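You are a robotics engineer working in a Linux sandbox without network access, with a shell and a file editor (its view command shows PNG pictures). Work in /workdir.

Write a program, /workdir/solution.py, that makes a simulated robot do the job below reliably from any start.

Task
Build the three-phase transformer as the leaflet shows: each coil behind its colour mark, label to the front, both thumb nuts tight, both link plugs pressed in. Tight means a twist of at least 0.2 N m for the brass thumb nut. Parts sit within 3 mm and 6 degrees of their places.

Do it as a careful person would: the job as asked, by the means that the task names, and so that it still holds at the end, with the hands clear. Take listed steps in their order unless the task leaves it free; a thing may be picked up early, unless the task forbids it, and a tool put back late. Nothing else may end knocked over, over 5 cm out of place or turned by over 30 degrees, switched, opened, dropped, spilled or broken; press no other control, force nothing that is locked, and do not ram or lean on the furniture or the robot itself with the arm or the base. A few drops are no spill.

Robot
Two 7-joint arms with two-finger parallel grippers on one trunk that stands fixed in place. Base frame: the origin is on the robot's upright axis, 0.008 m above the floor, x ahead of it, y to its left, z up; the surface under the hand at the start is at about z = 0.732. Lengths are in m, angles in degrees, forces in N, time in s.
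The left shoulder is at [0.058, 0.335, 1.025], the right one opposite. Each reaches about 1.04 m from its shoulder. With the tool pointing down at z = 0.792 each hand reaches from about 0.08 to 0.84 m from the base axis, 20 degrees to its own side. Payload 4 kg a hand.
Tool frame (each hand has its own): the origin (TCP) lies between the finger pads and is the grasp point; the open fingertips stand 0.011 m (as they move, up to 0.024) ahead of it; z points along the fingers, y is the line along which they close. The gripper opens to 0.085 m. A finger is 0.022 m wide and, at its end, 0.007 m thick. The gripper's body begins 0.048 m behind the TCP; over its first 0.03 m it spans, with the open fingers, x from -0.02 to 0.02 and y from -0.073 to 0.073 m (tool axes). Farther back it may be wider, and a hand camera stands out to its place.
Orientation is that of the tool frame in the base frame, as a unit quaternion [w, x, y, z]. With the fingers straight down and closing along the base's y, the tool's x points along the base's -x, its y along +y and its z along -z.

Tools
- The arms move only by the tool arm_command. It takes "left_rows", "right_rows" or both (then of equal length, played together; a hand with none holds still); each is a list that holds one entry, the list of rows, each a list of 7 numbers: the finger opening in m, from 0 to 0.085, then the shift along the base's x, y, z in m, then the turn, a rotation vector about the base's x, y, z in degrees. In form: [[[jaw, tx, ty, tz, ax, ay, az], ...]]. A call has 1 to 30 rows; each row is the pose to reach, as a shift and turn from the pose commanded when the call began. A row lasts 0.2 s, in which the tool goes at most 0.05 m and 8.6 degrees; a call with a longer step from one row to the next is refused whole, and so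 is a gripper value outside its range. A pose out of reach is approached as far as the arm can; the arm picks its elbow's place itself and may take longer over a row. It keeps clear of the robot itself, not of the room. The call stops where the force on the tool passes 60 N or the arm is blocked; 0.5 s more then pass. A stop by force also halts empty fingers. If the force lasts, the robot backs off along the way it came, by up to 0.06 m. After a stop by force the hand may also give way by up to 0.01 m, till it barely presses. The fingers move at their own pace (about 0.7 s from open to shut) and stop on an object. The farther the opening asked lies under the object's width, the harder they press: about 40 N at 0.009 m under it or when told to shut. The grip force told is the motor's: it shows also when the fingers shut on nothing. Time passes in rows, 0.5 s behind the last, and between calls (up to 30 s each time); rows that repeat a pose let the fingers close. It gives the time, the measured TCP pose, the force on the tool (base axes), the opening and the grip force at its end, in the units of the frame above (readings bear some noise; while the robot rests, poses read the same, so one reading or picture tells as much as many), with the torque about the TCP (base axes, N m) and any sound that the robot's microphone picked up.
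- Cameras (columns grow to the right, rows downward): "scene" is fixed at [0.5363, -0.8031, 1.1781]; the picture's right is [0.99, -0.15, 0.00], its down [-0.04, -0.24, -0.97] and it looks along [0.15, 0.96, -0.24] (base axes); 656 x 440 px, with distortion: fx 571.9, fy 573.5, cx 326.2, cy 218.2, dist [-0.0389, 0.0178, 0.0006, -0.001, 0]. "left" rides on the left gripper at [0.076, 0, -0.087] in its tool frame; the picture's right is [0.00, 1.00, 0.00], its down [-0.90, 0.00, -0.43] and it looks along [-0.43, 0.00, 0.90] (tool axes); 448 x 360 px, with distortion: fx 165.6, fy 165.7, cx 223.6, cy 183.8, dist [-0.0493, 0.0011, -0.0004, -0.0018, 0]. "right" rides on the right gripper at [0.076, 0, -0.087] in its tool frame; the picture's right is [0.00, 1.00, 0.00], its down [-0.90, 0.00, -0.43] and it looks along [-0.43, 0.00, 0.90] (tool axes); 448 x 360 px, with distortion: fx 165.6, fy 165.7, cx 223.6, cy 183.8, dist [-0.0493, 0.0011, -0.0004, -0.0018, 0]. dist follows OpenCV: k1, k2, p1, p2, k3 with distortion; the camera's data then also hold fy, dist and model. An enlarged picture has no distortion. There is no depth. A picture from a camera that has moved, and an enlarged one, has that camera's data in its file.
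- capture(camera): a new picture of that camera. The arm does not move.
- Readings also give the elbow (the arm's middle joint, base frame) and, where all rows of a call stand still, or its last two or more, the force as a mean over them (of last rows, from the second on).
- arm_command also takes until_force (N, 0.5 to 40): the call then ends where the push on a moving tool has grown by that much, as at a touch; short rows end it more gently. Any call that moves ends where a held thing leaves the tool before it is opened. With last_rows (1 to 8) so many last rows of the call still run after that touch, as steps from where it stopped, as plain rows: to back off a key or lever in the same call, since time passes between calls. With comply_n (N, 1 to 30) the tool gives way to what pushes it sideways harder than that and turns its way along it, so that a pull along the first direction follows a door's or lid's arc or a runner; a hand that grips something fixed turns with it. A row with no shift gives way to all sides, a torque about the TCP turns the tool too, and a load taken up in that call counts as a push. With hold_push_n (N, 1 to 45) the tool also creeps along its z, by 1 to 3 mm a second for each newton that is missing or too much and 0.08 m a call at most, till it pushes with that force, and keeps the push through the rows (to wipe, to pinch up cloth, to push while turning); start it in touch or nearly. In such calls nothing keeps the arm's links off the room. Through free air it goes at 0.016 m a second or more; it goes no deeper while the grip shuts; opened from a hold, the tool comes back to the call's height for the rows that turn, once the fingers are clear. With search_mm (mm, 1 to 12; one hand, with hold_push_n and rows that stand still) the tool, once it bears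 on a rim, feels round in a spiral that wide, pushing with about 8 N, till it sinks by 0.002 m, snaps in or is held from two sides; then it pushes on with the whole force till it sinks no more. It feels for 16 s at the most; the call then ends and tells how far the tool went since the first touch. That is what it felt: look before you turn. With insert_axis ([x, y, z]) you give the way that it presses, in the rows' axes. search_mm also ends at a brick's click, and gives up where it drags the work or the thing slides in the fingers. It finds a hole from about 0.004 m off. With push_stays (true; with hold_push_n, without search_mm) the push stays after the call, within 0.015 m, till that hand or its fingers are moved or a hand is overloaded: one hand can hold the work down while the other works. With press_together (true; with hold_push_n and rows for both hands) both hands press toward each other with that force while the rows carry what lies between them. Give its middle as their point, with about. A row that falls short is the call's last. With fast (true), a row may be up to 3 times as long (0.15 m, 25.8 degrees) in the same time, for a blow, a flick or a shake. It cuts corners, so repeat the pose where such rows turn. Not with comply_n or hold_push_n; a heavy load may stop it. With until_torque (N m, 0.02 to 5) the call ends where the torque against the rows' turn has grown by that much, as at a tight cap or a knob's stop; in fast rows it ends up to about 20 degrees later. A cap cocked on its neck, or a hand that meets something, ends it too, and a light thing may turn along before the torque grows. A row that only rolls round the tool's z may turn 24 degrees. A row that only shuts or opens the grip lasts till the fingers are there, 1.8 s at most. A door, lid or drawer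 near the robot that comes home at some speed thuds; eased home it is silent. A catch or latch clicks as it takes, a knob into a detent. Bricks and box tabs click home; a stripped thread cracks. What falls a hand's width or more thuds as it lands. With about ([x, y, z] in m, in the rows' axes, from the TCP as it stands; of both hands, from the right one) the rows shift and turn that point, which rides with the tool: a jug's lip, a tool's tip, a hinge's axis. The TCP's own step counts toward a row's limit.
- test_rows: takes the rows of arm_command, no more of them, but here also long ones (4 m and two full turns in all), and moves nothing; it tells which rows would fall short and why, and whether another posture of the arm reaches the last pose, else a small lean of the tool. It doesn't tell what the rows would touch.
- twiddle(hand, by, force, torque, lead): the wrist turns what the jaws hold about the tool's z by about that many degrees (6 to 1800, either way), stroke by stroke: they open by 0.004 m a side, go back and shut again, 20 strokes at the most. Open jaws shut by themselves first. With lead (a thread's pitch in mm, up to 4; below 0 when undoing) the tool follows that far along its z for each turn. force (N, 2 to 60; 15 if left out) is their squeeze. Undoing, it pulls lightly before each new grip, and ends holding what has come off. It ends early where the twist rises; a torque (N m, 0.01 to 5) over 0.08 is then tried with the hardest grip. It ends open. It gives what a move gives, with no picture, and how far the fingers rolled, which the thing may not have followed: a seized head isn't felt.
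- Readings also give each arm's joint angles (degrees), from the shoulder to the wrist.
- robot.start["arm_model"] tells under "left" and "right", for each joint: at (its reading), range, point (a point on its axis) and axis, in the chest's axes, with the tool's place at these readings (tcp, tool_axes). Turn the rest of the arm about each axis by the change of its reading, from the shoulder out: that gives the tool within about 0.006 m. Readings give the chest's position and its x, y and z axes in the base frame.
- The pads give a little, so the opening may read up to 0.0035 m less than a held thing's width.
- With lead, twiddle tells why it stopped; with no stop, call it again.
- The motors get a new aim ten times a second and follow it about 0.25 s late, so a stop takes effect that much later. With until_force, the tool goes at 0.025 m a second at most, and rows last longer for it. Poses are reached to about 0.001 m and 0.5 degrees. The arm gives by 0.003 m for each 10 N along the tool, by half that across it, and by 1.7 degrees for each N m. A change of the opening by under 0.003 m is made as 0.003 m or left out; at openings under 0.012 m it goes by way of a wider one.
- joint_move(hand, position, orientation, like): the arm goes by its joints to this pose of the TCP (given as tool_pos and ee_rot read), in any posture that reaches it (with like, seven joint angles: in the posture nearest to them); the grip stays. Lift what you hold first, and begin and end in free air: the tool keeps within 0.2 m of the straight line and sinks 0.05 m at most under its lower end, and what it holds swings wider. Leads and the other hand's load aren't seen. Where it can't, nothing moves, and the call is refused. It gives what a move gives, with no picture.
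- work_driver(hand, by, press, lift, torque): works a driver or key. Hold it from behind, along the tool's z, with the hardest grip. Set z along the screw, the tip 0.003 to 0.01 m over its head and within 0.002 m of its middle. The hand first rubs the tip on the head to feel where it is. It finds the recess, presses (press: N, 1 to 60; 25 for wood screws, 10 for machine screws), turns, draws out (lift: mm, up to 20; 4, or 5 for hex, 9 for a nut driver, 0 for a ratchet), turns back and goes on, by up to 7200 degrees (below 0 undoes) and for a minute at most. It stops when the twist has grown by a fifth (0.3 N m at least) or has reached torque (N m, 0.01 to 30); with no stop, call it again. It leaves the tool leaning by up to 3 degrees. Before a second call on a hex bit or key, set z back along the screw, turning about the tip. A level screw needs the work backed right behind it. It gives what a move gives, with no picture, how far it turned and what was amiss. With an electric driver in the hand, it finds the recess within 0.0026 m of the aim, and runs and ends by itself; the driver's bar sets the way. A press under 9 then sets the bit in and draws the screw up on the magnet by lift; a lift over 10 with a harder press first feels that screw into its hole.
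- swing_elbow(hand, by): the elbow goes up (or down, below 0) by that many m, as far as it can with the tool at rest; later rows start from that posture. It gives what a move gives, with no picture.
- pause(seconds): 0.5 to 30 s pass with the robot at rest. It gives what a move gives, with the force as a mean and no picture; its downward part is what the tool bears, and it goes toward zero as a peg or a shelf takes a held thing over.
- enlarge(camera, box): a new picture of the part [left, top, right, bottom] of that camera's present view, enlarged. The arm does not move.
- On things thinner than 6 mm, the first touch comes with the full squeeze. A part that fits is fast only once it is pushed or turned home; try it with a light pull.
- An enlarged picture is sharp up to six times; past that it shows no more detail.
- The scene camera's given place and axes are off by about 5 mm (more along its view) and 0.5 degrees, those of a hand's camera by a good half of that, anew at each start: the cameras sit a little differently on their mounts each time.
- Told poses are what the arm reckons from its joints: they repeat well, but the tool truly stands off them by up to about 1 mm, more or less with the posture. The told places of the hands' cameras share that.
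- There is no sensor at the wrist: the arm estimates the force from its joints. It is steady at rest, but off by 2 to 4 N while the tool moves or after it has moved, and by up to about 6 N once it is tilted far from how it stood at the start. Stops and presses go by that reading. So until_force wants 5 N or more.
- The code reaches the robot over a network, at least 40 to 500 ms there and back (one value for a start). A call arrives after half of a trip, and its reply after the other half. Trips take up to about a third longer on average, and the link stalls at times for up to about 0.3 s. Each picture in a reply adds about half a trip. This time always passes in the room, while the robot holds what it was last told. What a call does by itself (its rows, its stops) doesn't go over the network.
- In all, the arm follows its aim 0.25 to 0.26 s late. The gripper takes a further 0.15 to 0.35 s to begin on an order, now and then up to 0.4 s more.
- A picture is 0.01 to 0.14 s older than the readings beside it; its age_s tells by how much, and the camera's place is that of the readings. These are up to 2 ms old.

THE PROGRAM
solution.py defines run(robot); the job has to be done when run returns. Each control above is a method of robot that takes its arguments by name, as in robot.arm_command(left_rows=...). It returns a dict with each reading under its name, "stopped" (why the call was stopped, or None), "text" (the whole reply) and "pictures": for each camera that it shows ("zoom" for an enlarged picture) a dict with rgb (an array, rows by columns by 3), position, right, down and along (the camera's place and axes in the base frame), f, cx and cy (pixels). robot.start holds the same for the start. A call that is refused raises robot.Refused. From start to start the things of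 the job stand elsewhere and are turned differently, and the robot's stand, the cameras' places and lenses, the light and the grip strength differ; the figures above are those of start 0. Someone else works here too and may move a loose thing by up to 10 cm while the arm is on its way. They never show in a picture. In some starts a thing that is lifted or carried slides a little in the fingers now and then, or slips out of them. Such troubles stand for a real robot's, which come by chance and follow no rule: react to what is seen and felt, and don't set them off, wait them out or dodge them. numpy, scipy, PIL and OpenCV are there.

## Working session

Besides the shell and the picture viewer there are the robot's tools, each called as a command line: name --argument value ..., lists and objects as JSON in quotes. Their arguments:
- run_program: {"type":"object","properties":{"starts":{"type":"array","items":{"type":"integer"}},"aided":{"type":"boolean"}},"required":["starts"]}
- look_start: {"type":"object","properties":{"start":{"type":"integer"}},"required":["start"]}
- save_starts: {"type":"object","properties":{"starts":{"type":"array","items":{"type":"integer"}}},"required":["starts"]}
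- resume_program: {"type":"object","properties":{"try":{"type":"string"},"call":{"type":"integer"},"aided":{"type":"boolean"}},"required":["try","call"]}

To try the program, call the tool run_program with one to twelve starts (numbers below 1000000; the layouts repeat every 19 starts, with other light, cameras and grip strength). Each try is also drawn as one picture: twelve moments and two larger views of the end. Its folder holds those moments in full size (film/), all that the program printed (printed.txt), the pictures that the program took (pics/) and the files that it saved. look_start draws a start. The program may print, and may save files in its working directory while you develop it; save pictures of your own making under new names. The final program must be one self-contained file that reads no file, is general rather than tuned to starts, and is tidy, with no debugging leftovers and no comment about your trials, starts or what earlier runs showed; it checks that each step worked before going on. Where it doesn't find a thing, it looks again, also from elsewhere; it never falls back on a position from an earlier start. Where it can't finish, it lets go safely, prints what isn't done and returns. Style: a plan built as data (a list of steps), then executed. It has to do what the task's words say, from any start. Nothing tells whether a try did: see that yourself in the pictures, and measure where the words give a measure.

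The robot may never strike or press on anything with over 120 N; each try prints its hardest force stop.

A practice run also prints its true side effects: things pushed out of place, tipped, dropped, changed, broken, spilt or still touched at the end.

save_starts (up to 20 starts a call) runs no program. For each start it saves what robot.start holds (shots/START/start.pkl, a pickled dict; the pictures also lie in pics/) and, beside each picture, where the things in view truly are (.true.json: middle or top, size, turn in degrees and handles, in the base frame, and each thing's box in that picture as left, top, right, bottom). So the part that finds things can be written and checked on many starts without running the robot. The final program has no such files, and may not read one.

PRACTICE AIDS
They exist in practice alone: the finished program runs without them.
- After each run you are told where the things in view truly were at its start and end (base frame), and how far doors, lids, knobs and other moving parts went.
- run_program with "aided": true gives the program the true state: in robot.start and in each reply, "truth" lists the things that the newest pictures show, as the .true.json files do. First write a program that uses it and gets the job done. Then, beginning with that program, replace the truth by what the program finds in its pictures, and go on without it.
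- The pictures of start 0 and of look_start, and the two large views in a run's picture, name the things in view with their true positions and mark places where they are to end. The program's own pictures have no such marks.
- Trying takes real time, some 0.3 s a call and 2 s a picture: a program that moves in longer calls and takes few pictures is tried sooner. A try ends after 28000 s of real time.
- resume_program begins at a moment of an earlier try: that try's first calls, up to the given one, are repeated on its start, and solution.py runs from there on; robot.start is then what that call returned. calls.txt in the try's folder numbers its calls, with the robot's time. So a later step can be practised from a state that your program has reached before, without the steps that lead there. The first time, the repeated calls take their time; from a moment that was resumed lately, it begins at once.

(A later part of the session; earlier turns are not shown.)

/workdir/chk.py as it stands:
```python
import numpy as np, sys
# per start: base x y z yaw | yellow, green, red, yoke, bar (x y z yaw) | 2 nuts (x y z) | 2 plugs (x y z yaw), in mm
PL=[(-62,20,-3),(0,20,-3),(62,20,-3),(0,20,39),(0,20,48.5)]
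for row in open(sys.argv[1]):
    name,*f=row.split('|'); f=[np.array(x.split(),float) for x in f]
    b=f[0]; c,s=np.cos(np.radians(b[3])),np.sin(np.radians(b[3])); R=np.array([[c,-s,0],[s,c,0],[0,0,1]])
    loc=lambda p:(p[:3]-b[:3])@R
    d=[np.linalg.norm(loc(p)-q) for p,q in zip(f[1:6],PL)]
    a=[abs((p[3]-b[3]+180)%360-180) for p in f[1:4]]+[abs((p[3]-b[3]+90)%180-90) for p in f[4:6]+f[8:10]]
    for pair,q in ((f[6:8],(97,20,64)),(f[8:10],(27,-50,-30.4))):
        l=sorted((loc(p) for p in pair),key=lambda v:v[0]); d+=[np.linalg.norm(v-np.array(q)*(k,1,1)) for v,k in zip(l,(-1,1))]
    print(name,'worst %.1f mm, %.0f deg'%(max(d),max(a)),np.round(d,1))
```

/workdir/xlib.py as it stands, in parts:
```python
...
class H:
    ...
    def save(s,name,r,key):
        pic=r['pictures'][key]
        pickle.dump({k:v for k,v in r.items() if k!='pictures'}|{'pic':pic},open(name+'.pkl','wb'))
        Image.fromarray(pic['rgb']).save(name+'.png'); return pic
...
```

```bash
cd /workdir && cat > tmp/e065.txt <<'E'
5016|706 368 798 -78|713 434 795 -78|725 372 795 -78|739 312 795 -78|726 372 837 -78|726 373 846 102|705 468 862|745 278 861|662 332 767 102|651 384 767 102
5017|552 246 801 -87|569 309 797 -87|573 247 797 -87|576 184 797 -87|573 246 839 -87|573 246 849 -87|567 344 864|578 150 864|501 269 770 93|504 216 770 -87
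5018|586 262 802 -90|607 324 799 -91|607 262 799 -90|605 200 799 -91|607 261 841 -91|607 262 850 89|606 165 865|607 359 866|537 289 771 90|536 235 771 -90
5019|552 215 806 -89|572 278 803 -89|572 215 803 -89|574 153 803 -89|572 214 845 91|573 215 854 -89|570 312 870|573 118 869|502 187 775 91|502 241 775 -89
5020|562 259 811 -84|575 323 807 -84|582 262 807 -84|588 200 807 -84|582 261 849 96|582 261 859 -84|571 358 874|592 165 874|515 227 780 96|509 281 780 -84
5021|590 270 816 -92|612 332 813 -92|611 270 813 -92|609 208 813 -92|611 269 855 -92|611 270 864 -93|614 367 880|607 173 880|542 299 785 88|539 245 785 88
5022|580 213 816 -88|597 276 813 -88|599 213 813 -88|602 151 813 -88|600 214 855 92|600 214 864 -88|597 311 880|603 117 880|529 239 785 92|531 185 786 92
5023|566 261 805 -85|581 325 802 -85|586 263 802 -85|591 201 802 -85|586 263 844 95|586 263 853 95|594 166 869|577 359 869|513 283 774 95|518 229 774 95
5024|601 335 804 -80|610 400 801 -80|621 338 801 -80|631 278 801 -80|621 338 843 100|621 338 852 100|604 434 868|638 243 868|557 299 774 100|547 352 774 -80
5025|570 202 805.5 -89|589 264 802 -89|591 202 802 -89|592 140 802 -90|591 202 844 -89|591 202 853 -89|589 299 869|592 105 868|520 228 774 91|521 174 774 -89
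E
python3 chk.py tmp/e065.txt | cut -c1-28
```

```text
5016 worst 1.4 mm, 0 deg [1.
5017 worst 1.8 mm, 0 deg [1.
5018 worst 1.4 mm, 1 deg [1.
5019 worst 1.3 mm, 0 deg [1.
5020 worst 1.4 mm, 0 deg [1.
5021 worst 1.3 mm, 1 deg [0.
5022 worst 1.2 mm, 0 deg [0.
5023 worst 1.2 mm, 0 deg [0.
5024 worst 1.0 mm, 0 deg [0.
5025 worst 1.6 mm, 1 deg [0.
```

run_program --starts '[5026,5027,5028,5029,5030,5031,5032,5033,5034]'

```text
start 5026: the program ran to its end; ended at 1290 s after 474 calls; force stops 0; side effects: none; picture: runs/066_start5026/film.png
truly, at the start (base frame, m): yellow coil middle [0.76, 0.231, 0.759], turned -94.0 degrees; green coil middle [0.843, 0.172, 0.759], turned -106.0 degrees; red coil middle [0.522, 0.184, 0.759], turned -102.0 degrees; iron yoke middle [0.508, 0.043, 0.745], turned 113.0 degrees; clamp bar middle [0.834, 0.011, 0.74], turned -120.0 degrees; brass thumb nut middle [0.714, -0.1, 0.741], turned 178.0 degrees; link plug middle [0.589, -0.093, 0.759], turned -104.0 degrees; brass thumb nut middle [0.753, -0.148, 0.741], turned -76.0 degrees; link plug middle [0.672, -0.115, 0.741], turned -100.0 degrees; green terminal block middle [0.552, -0.2, 0.748], turned -98.0 degrees; orange plug-in relay middle [0.536, -0.264, 0.753], turned -110.0 degrees; blue plug-in relay middle [0.521, -0.327, 0.753], turned -96.0 degrees; orange terminal block middle [0.622, -0.218, 0.748], turned -111.0 degrees; blue plug-in relay middle [0.606, -0.282, 0.753], turned -99.0 degrees; transformer base middle [0.682, 0.075, 0.8], turned -104.0 degrees; orange plug-in relay middle [0.591, -0.344, 0.753], turned -114.0 degrees
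truly, at the end (base frame, m): yellow coil middle [0.717, 0.13, 0.797], turned -104.0 degrees; green coil middle [0.7, 0.069, 0.797], turned -104.0 degrees; red coil middle [0.687, 0.009, 0.797], turned -104.0 degrees; iron yoke middle [0.702, 0.069, 0.839], turned 76.0 degrees; clamp bar middle [0.702, 0.07, 0.848], turned -104.0 degrees; brass thumb nut middle [0.724, 0.164, 0.864], turned 94.0 degrees; link plug middle [0.639, 0.112, 0.77], turned 76.0 degrees; brass thumb nut middle [0.678, -0.024, 0.864], turned 110.0 degrees; link plug middle [0.627, 0.06, 0.77], turned 76.0 degrees; green practice plug middle [0.376, 0.628, 0.739], turned -14.0 degrees; blue plug-in relay middle [0.521, -0.327, 0.753], turned -96.0 degrees; orange plug-in relay middle [0.591, -0.344, 0.753], turned -114.0 degrees; orange plug-in relay middle [0.536, -0.264, 0.753], turned -110.0 degrees; blue plug-in relay middle [0.606, -0.282, 0.753], turned -99.0 degrees; fuse cartridge middle [0.662, -0.361, 0.758], turned -104.0 degrees
Could not put the green coil on its limb: a move ended early (stopped in row 19 (left hand): the held thing left the tool; the commanded pose is now the measured one)
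The transformer is built.

start 5027: the program ran to its end; ended at 1288 s after 461 calls; force stops 0; side effects: none; picture: runs/066_start5027/film.png
truly, at the start (base frame, m): yellow coil middle [0.56, 0.621, 0.763], turned -79.0 degrees; green coil middle [0.675, 0.613, 0.763], turned 135.0 degrees; red coil middle [0.374, 0.526, 0.763], turned -81.0 degrees; iron yoke middle [0.481, 0.761, 0.749], turned 158.0 degrees; clamp bar middle [0.723, 0.367, 0.745], turned -93.0 degrees; brass thumb nut middle [0.667, 0.257, 0.745], turned -171.0 degrees; link plug middle [0.587, 0.218, 0.752], turned -78.0 degrees; brass thumb nut middle [0.767, 0.223, 0.745], turned -48.0 degrees; link plug middle [0.611, 0.217, 0.764], turned -78.0 degrees; green terminal block middle [0.575, 0.094, 0.752], turned -72.0 degrees; orange plug-in relay middle [0.589, 0.029, 0.758], turned -84.0 degrees; transformer base middle [0.573, 0.398, 0.805], turned -78.0 degrees; blue plug-in relay middle [0.602, -0.034, 0.758], turned -70.0 degrees; orange terminal block middle [0.646, 0.108, 0.752], turned -85.0 degrees; blue plug-in relay middle [0.659, 0.044, 0.758], turned -73.0 degrees; orange plug-in relay middle [0.672, -0.019, 0.758], turned -88.0 degrees
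truly, at the end (base frame, m): yellow coil middle [0.581, 0.462, 0.801], turned -78.0 degrees; green coil middle [0.592, 0.402, 0.801], turned -78.0 degrees; red coil middle [0.606, 0.341, 0.801], turned -78.0 degrees; iron yoke middle [0.593, 0.402, 0.843], turned 102.0 degrees; clamp bar middle [0.593, 0.401, 0.853], turned 102.0 degrees; brass thumb nut middle [0.613, 0.307, 0.868], turned -122.0 degrees; link plug middle [0.53, 0.361, 0.774], turned 102.0 degrees; brass thumb nut middle [0.573, 0.497, 0.868], turned 62.0 degrees; link plug middle [0.519, 0.414, 0.774], turned -78.0 degrees; transformer base middle [0.573, 0.398, 0.805], turned -78.0 degrees
Could not lay the yoke on the limbs: the iron yoke isn't seen under the fingers
The transformer is built.

start 5028: the program ran to its end; ended at 1129 s after 418 calls; force stops 0; side effects: none; picture: runs/066_start5028/film.png
truly, at the start (base frame, m): yellow coil middle [0.631, 0.465, 0.758], turned -72.0 degrees; green coil middle [0.769, 0.428, 0.758], turned -27.0 degrees; red coil middle [0.513, 0.473, 0.758], turned -71.0 degrees; iron yoke middle [0.605, 0.586, 0.744], turned -146.0 degrees; clamp bar middle [0.819, 0.225, 0.739], turned -63.0 degrees; brass thumb nut middle [0.701, 0.106, 0.74], turned -86.0 degrees; link plug middle [0.6, 0.112, 0.758], turned -83.0 degrees; brass thumb nut middle [0.765, 0.075, 0.74], turned 153.0 degrees; link plug middle [0.649, 0.118, 0.758], turned -83.0 degrees; transformer base middle [0.628, 0.302, 0.799], turned -83.0 degrees
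truly, at the end (base frame, m): yellow coil middle [0.641, 0.366, 0.796], turned -83.0 degrees; green coil middle [0.648, 0.304, 0.796], turned -83.0 degrees; red coil middle [0.655, 0.242, 0.796], turned -84.0 degrees; iron yoke middle [0.648, 0.303, 0.838], turned 96.0 degrees; clamp bar middle [0.648, 0.304, 0.847], turned -84.0 degrees; brass thumb nut middle [0.636, 0.4, 0.863], turned 174.0 degrees; link plug middle [0.575, 0.323, 0.768], turned 97.0 degrees; brass thumb nut middle [0.659, 0.208, 0.862], turned -95.0 degrees; link plug middle [0.581, 0.269, 0.768], turned -83.0 degrees
Could not press the left link plug in: a move ended early (stopped in row 6 (left hand): the held thing left the tool; the commanded pose is now the measured one)
The transformer is built.

start 5029: the program ran to its end; ended at 1173 s after 421 calls; force stops 0; side effects: none; picture: runs/066_start5029/film.png
truly, at the start (base frame, m): yellow coil middle [0.587, 0.461, 0.766], turned -79.0 degrees; green coil middle [0.726, 0.49, 0.766], turned -77.0 degrees; red coil middle [0.508, 0.463, 0.766], turned -93.0 degrees; iron yoke middle [0.389, 0.419, 0.752], turned -38.0 degrees; clamp bar middle [0.726, 0.332, 0.747], turned -63.0 degrees; brass thumb nut middle [0.758, 0.108, 0.748], turned -107.0 degrees; link plug middle [0.551, 0.06, 0.766], turned -85.0 degrees; brass thumb nut middle [0.678, 0.01, 0.748], turned -81.0 degrees; link plug middle [0.601, 0.064, 0.766], turned -85.0 degrees; green terminal block middle [0.551, -0.054, 0.755], turned -79.0 degrees; orange plug-in relay middle [0.557, -0.119, 0.76], turned -91.0 degrees; transformer base middle [0.584, 0.249, 0.807], turned -85.0 degrees; orange terminal block middle [0.623, -0.047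, 0.755], turned -92.0 degrees; blue plug-in relay middle [0.563, -0.183, 0.76], turned -77.0 degrees; blue plug-in relay middle [0.629, -0.113, 0.76], turned -80.0 degrees
truly, at the end (base frame, m): yellow coil middle [0.599, 0.312, 0.804], turned -85.0 degrees; green coil middle [0.604, 0.251, 0.804], turned -85.0 degrees; red coil middle [0.61, 0.189, 0.804], turned -85.0 degrees; iron yoke middle [0.604, 0.25, 0.846], turned -85.0 degrees; clamp bar middle [0.604, 0.251, 0.855], turned -85.0 degrees; brass thumb nut middle [0.595, 0.347, 0.871], turned 166.0 degrees; link plug middle [0.532, 0.271, 0.776], turned 95.0 degrees; brass thumb nut middle [0.613, 0.154, 0.871], turned 38.0 degrees; link plug middle [0.537, 0.217, 0.776], turned -85.0 degrees; green practice plug middle [0.114, 0.672, 0.746], turned 5.0 degrees; transformer base middle [0.584, 0.249, 0.807], turned -85.0 degrees
The transformer is built.

start 5030: the program ran to its end; ended at 1326 s after 449 calls; force stops 0; side effects: none; picture: runs/066_start5030/film.png
truly, at the start (base frame, m): yellow coil middle [0.614, 0.623, 0.766], turned -75.0 degrees; green coil middle [0.687, 0.645, 0.766], turned -158.0 degrees; red coil middle [0.49, 0.573, 0.766], turned 12.0 degrees; iron yoke middle [0.613, 0.795, 0.752], turned -31.0 degrees; clamp bar middle [0.776, 0.5, 0.748], turned 110.0 degrees; brass thumb nut middle [0.752, 0.343, 0.748], turned -132.0 degrees; link plug middle [0.625, 0.217, 0.755], turned 69.0 degrees; brass thumb nut middle [0.767, 0.232, 0.748], turned -71.0 degrees; link plug middle [0.658, 0.24, 0.767], turned -80.0 degrees; orange plug-in relay middle [0.628, 0.054, 0.761], turned -86.0 degrees; blue plug-in relay middle [0.639, -0.009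, 0.761], turned -72.0 degrees; transformer base middle [0.627, 0.423, 0.808], turned -80.0 degrees; green terminal block middle [0.617, 0.119, 0.755], turned -74.0 degrees; blue plug-in relay middle [0.699, 0.066, 0.761], turned -75.0 degrees; orange plug-in relay middle [0.71, 0.003, 0.761], turned -90.0 degrees; orange terminal block middle [0.688, 0.131, 0.755], turned -87.0 degrees
truly, at the end (base frame, m): yellow coil middle [0.636, 0.487, 0.804], turned -80.0 degrees; green coil middle [0.647, 0.426, 0.804], turned -80.0 degrees; red coil middle [0.658, 0.364, 0.804], turned -81.0 degrees; iron yoke middle [0.648, 0.426, 0.846], turned -81.0 degrees; clamp bar middle [0.648, 0.426, 0.856], turned 99.0 degrees; brass thumb nut middle [0.631, 0.522, 0.871], turned 113.0 degrees; link plug middle [0.582, 0.388, 0.777], turned 100.0 degrees; brass thumb nut middle [0.663, 0.33, 0.871], turned 74.0 degrees; link plug middle [0.573, 0.441, 0.777], turned -80.0 degrees; transformer base middle [0.627, 0.423, 0.808], turned -80.0 degrees
Could not lay the yoke on the limbs: a move ended early (stopped in row 6 (left hand): the held thing left the tool; the commanded pose is now the measured one)
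The transformer is built.

start 5031: the program ran to its end; ended at 1090 s after 408 calls; force stops 0; side effects: none; picture: runs/066_start5031/film.png
truly, at the start (base frame, m): yellow coil middle [0.642, 0.484, 0.763], turned -72.0 degrees; green coil middle [0.782, 0.437, 0.763], turned -77.0 degrees; red coil middle [0.546, 0.469, 0.763], turned -20.0 degrees; iron yoke middle [0.443, 0.37, 0.749], turned 65.0 degrees; clamp bar middle [0.768, 0.227, 0.745], turned 85.0 degrees; brass thumb nut middle [0.674, 0.04, 0.745], turned 133.0 degrees; link plug middle [0.471, 0.104, 0.744], turned 26.0 degrees; brass thumb nut middle [0.757, 0.072, 0.745], turned -89.0 degrees; link plug middle [0.615, 0.063, 0.764], turned -89.0 degrees; transformer base middle [0.613, 0.248, 0.805], turned -89.0 degrees
truly, at the end (base frame, m): yellow coil middle [0.633, 0.31, 0.801], turned -90.0 degrees; green coil middle [0.633, 0.248, 0.801], turned -89.0 degrees; red coil middle [0.635, 0.185, 0.801], turned -90.0 degrees; iron yoke middle [0.634, 0.248, 0.843], turned -90.0 degrees; clamp bar middle [0.634, 0.248, 0.853], turned 91.0 degrees; brass thumb nut middle [0.634, 0.151, 0.868], turned -171.0 degrees; link plug middle [0.564, 0.22, 0.774], turned 91.0 degrees; brass thumb nut middle [0.633, 0.345, 0.868], turned 56.0 degrees; link plug middle [0.563, 0.275, 0.774], turned -89.0 degrees; green practice plug middle [0.18, 0.708, 0.743], turned 1.0 degrees
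The transformer is built.

start 5032: the program ran to its end; ended at 1212 s after 413 calls; force stops 0; side effects: none; picture: runs/066_start5032/film.png
truly, at the start (base frame, m): yellow coil middle [0.557, 0.652, 0.761], turned 2.0 degrees; green coil middle [0.702, 0.672, 0.761], turned -37.0 degrees; red coil middle [0.368, 0.494, 0.761], turned -101.0 degrees; iron yoke middle [0.423, 0.686, 0.747], turned -167.0 degrees; clamp bar middle [0.708, 0.501, 0.742], turned 73.0 degrees; brass thumb nut middle [0.652, 0.242, 0.743], turned -93.0 degrees; link plug middle [0.546, 0.241, 0.761], turned -79.0 degrees; brass thumb nut middle [0.739, 0.286, 0.743], turned -136.0 degrees; link plug middle [0.595, 0.25, 0.761], turned -79.0 degrees; transformer base middle [0.561, 0.432, 0.802], turned -79.0 degrees; orange plug-in relay middle [0.569, 0.063, 0.755], turned -85.0 degrees; blue plug-in relay middle [0.581, 0.0, 0.755], turned -71.0 degrees; green terminal block middle [0.557, 0.128, 0.75], turned -73.0 degrees; blue plug-in relay middle [0.64, 0.076, 0.755], turned -74.0 degrees; orange plug-in relay middle [0.652, 0.013, 0.755], turned -89.0 degrees; orange terminal block middle [0.627, 0.141, 0.75], turned -86.0 degrees
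truly, at the end (base frame, m): yellow coil middle [0.569, 0.497, 0.799], turned -79.0 degrees; green coil middle [0.58, 0.435, 0.799], turned -79.0 degrees; red coil middle [0.592, 0.374, 0.799], turned -79.0 degrees; iron yoke middle [0.58, 0.437, 0.841], turned -80.0 degrees; clamp bar middle [0.581, 0.436, 0.85], turned 100.0 degrees; brass thumb nut middle [0.598, 0.34, 0.866], turned 54.0 degrees; link plug middle [0.516, 0.396, 0.771], turned 101.0 degrees; brass thumb nut middle [0.562, 0.531, 0.866], turned 5.0 degrees; link plug middle [0.506, 0.449, 0.771], turned -79.0 degrees; transformer base middle [0.561, 0.432, 0.802], turned -79.0 degrees
Could not lay the yoke on the limbs: a move ended early (stopped in row 7 (left hand): the held thing left the tool; the commanded pose is now the measured one)
The transformer is built.

start 5033: the program ran to its end; ended at 1240 s after 426 calls; force stops 0; side effects: none; picture: runs/066_start5033/film.png
truly, at the start (base frame, m): yellow coil middle [0.749, 0.332, 0.775], turned 164.0 degrees; green coil middle [0.86, 0.212, 0.775], turned -60.0 degrees; red coil middle [0.601, 0.32, 0.775], turned -144.0 degrees; iron yoke middle [0.731, 0.443, 0.761], turned 0.0 degrees; clamp bar middle [0.835, 0.021, 0.757], turned -99.0 degrees; brass thumb nut middle [0.723, -0.044, 0.757], turned -105.0 degrees; link plug middle [0.602, -0.045, 0.776], turned -101.0 degrees; brass thumb nut middle [0.746, -0.122, 0.757], turned -74.0 degrees; link plug middle [0.651, -0.054, 0.776], turned -101.0 degrees; green terminal block middle [0.572, -0.155, 0.764], turned -95.0 degrees; orange plug-in relay middle [0.559, -0.219, 0.77], turned -107.0 degrees; blue plug-in relay middle [0.548, -0.282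, 0.77], turned -93.0 degrees; orange terminal block middle [0.642, -0.168, 0.764], turned -108.0 degrees; blue plug-in relay middle [0.63, -0.233, 0.77], turned -96.0 degrees; orange plug-in relay middle [0.619, -0.296, 0.77], turned -111.0 degrees; fuse cartridge middle [0.714, -0.183, 0.774], turned -101.0 degrees
truly, at the end (base frame, m): yellow coil middle [0.716, 0.185, 0.813], turned -101.0 degrees; green coil middle [0.705, 0.124, 0.813], turned -100.0 degrees; red coil middle [0.693, 0.063, 0.813], turned -101.0 degrees; iron yoke middle [0.705, 0.123, 0.855], turned -100.0 degrees; clamp bar middle [0.706, 0.123, 0.865], turned -100.0 degrees; brass thumb nut middle [0.723, 0.219, 0.88], turned 173.0 degrees; link plug middle [0.641, 0.163, 0.786], turned 79.0 degrees; brass thumb nut middle [0.687, 0.028, 0.88], turned 135.0 degrees; link plug middle [0.631, 0.11, 0.786], turned -101.0 degrees; green practice plug middle [0.349, 0.663, 0.756], turned -11.0 degrees; blue plug-in relay middle [0.548, -0.282, 0.77], turned -93.0 degrees; orange plug-in relay middle [0.619, -0.296, 0.77], turned -111.0 degrees; orange plug-in relay middle [0.559, -0.219, 0.77], turned -107.0 degrees
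The transformer is built.

start 5034: the program ran to its end; ended at 1293 s after 471 calls; force stops 0; side effects: none; picture: runs/066_start5034/film.png
truly, at the start (base frame, m): yellow coil middle [0.561, 0.427, 0.763], turned -95.0 degrees; green coil middle [0.742, 0.39, 0.763], turned -74.0 degrees; red coil middle [0.407, 0.281, 0.763], turned -84.0 degrees; iron yoke middle [0.682, 0.266, 0.749], turned 95.0 degrees; clamp bar middle [0.754, 0.228, 0.744], turned -79.0 degrees; brass thumb nut middle [0.625, 0.012, 0.745], turned -82.0 degrees; link plug middle [0.501, 0.028, 0.746], turned -87.0 degrees; brass thumb nut middle [0.697, 0.03, 0.745], turned -104.0 degrees; link plug middle [0.575, 0.038, 0.763], turned -85.0 degrees; transformer base middle [0.56, 0.222, 0.804], turned -85.0 degrees; blue plug-in relay middle [0.536, -0.209, 0.757], turned -77.0 degrees; orange plug-in relay middle [0.607, -0.203, 0.757], turned -95.0 degrees
truly, at the end (base frame, m): yellow coil middle [0.575, 0.286, 0.801], turned -86.0 degrees; green coil middle [0.58, 0.224, 0.801], turned -85.0 degrees; red coil middle [0.585, 0.162, 0.801], turned -85.0 degrees; iron yoke middle [0.58, 0.223, 0.843], turned 95.0 degrees; clamp bar middle [0.58, 0.224, 0.852], turned -85.0 degrees; brass thumb nut middle [0.572, 0.321, 0.868], turned -169.0 degrees; link plug middle [0.512, 0.191, 0.773], turned 95.0 degrees; brass thumb nut middle [0.588, 0.127, 0.868], turned 50.0 degrees; link plug middle [0.508, 0.245, 0.773], turned -85.0 degrees; blue plug-in relay middle [0.536, -0.209, 0.757], turned -77.0 degrees
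Could not press the right link plug in: the link plug has slid too far in the fingers
The transformer is built.
```

```bash
cd /workdir && cmp solution.py final_v8.py && wc -l solution.py && python3 -m py_compile solution.py && ls runs | tail -22 && cat chk.py | head -60 && ls runs/066_start5034
```

```text
2114 solution.py
063_start3999
063_start4007
064_start4007
065_start5016
065_start5017
065_start5018
065_start5019
065_start5020
065_start5021
065_start5022
065_start5023
065_start5024
065_start5025
066_start5026
066_start5027
066_start5028
066_start5029
066_start5030
066_start5031
066_start5032
066_start5033
066_start5034
import numpy as np, sys
# per start: base x y z yaw | yellow, green, red, yoke, bar (x y z yaw) | 2 nuts (x y z) | 2 plugs (x y z yaw), in mm
PL=[(-62,20,-3),(0,20,-3),(62,20,-3),(0,20,39),(0,20,48.5)]
for row in open(sys.argv[1]):
    name,*f=row.split('|'); f=[np.array(x.split(),float) for x in f]
    b=f[0]; c,s=np.cos(np.radians(b[3])),np.sin(np.radians(b[3])); R=np.array([[c,-s,0],[s,c,0],[0,0,1]])
    loc=lambda p:(p[:3]-b[:3])@R
    d=[np.linalg.norm(loc(p)-q) for p,q in zip(f[1:6],PL)]
    a=[abs((p[3]-b[3]+180)%360-180) for p in f[1:4]]+[abs((p[3]-b[3]+90)%180-90) for p in f[4:6]+f[8:10]]
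    for pair,q in ((f[6:8],(97,20,64)),(f[8:10],(27,-50,-30.4))):
        l=sorted((loc(p) for p in pair),key=lambda v:v[0]); d+=[np.linalg.norm(v-np.array(q)*(k,1,1)) for v,k in zip(l,(-1,1))]
    print(name,'worst %.1f mm, %.0f deg'%(max(d),max(a)),np.round(d,1))
calls.txt
film
film.png
pics
printed.txt
solution.py
```

```bash
cd /workdir && grep -n -i -E "truth|open\(|imwrite|pickle|debug|start [0-9]|run 0|TODO|\.save\(" solution.py | head -20
```

```text
(no output)
```

View /workdir/runs/066_start5034/film.png

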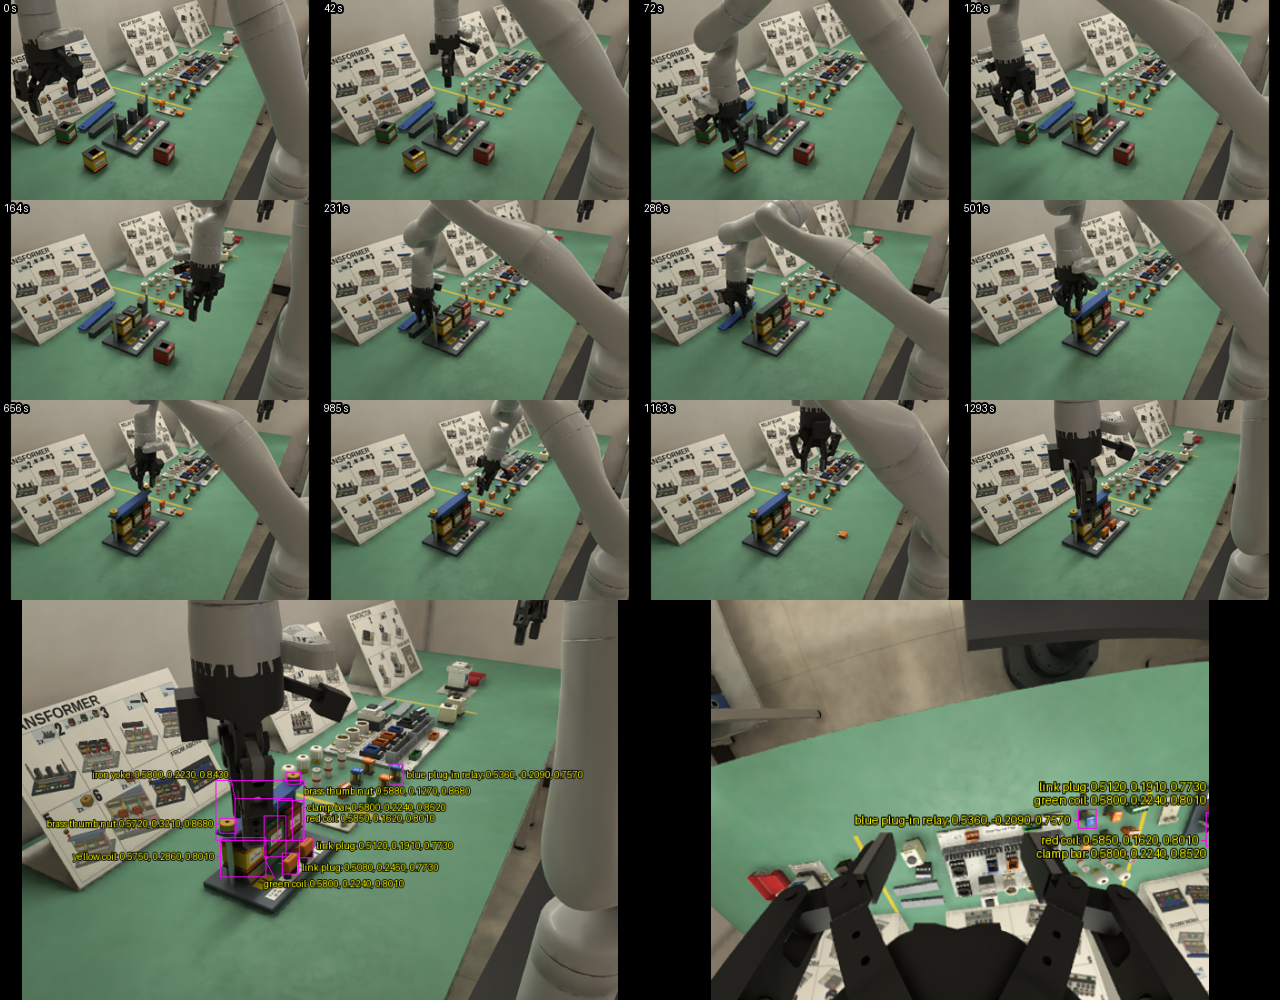

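```bash
cd /workdir && for d in runs/065_* runs/066_*; do cmp -s $d/solution.py solution.py && s=same || s=DIFF; echo "== $d ($s): $(tail -1 $d/printed.txt)"; done; ls runs/066_start5034/film
```

```text
== runs/065_start5016 (same): The transformer is built.
== runs/065_start5017 (same): The transformer is built.
== runs/065_start5018 (same): The transformer is built.
== runs/065_start5019 (same): The transformer is built.
== runs/065_start5020 (same): The transformer is built.
== runs/065_start5021 (same): The transformer is built.
== runs/065_start5022 (same): The transformer is built.
== runs/065_start5023 (same): The transformer is built.
== runs/065_start5024 (same): The transformer is built.
== runs/065_start5025 (same): The transformer is built.
== runs/066_start5026 (same): The transformer is built.
== runs/066_start5027 (same): The transformer is built.
== runs/066_start5028 (same): The transformer is built.
== runs/066_start5029 (same): The transformer is built.
== runs/066_start5030 (same): The transformer is built.
== runs/066_start5031 (same): The transformer is built.
== runs/066_start5032 (same): The transformer is built.
== runs/066_start5033 (same): The transformer is built.
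== runs/066_start5034 (same): The transformer is built.
00_0s.png
01_42s.png
02_72s.png
03_126s.png
04_164s.png
05_231s.png
06_286s.png
07_501s.png
08_656s.png
09_985s.png
10_1163s.png
11_1293s.png
```

```bash
cd /workdir && python3 -c "
from PIL import Image, ImageDraw
for k,grp in enumerate(((5026,5027,5028),(5029,5030,5031),(5032,5033,5034))):
    M=Image.new('RGB',(1280*3//2,400*3*3//2))
    for i,s in enumerate(grp):
        im=Image.open(f'runs/066_start{s}/film.png').convert('RGB').crop((0,600,1280,1000)).resize((1920,600),Image.LANCZOS)
        ImageDraw.Draw(im).text((960,10),str(s),fill='white')
        M.paste(im,(0,600*i))
    M.save(f'/tmp/end066_{k}.png')
"
```

```text
(no output)
```

save_starts --starts '[5026,5027,5028,5029,5030,5031,5032,5033,5034]'

```text
shots/5026: start.pkl, pics/000_scene.true.json, pics/000_right.true.json, pics/000_left.true.json
shots/5027: start.pkl, pics/000_scene.true.json, pics/000_right.true.json, pics/000_left.true.json
shots/5028: start.pkl, pics/000_scene.true.json, pics/000_right.true.json, pics/000_left.true.json
shots/5029: start.pkl, pics/000_scene.true.json, pics/000_right.true.json, pics/000_left.true.json
shots/5030: start.pkl, pics/000_scene.true.json, pics/000_right.true.json, pics/000_left.true.json
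shots/5031: start.pkl, pics/000_scene.true.json, pics/000_right.true.json, pics/000_left.true.json
shots/5032: start.pkl, pics/000_scene.true.json, pics/000_right.true.json, pics/000_left.true.json
shots/5033: start.pkl, pics/000_scene.true.json, pics/000_right.true.json, pics/000_left.true.json
shots/5034: start.pkl, pics/000_scene.true.json, pics/000_right.true.json, pics/000_left.true.json
```

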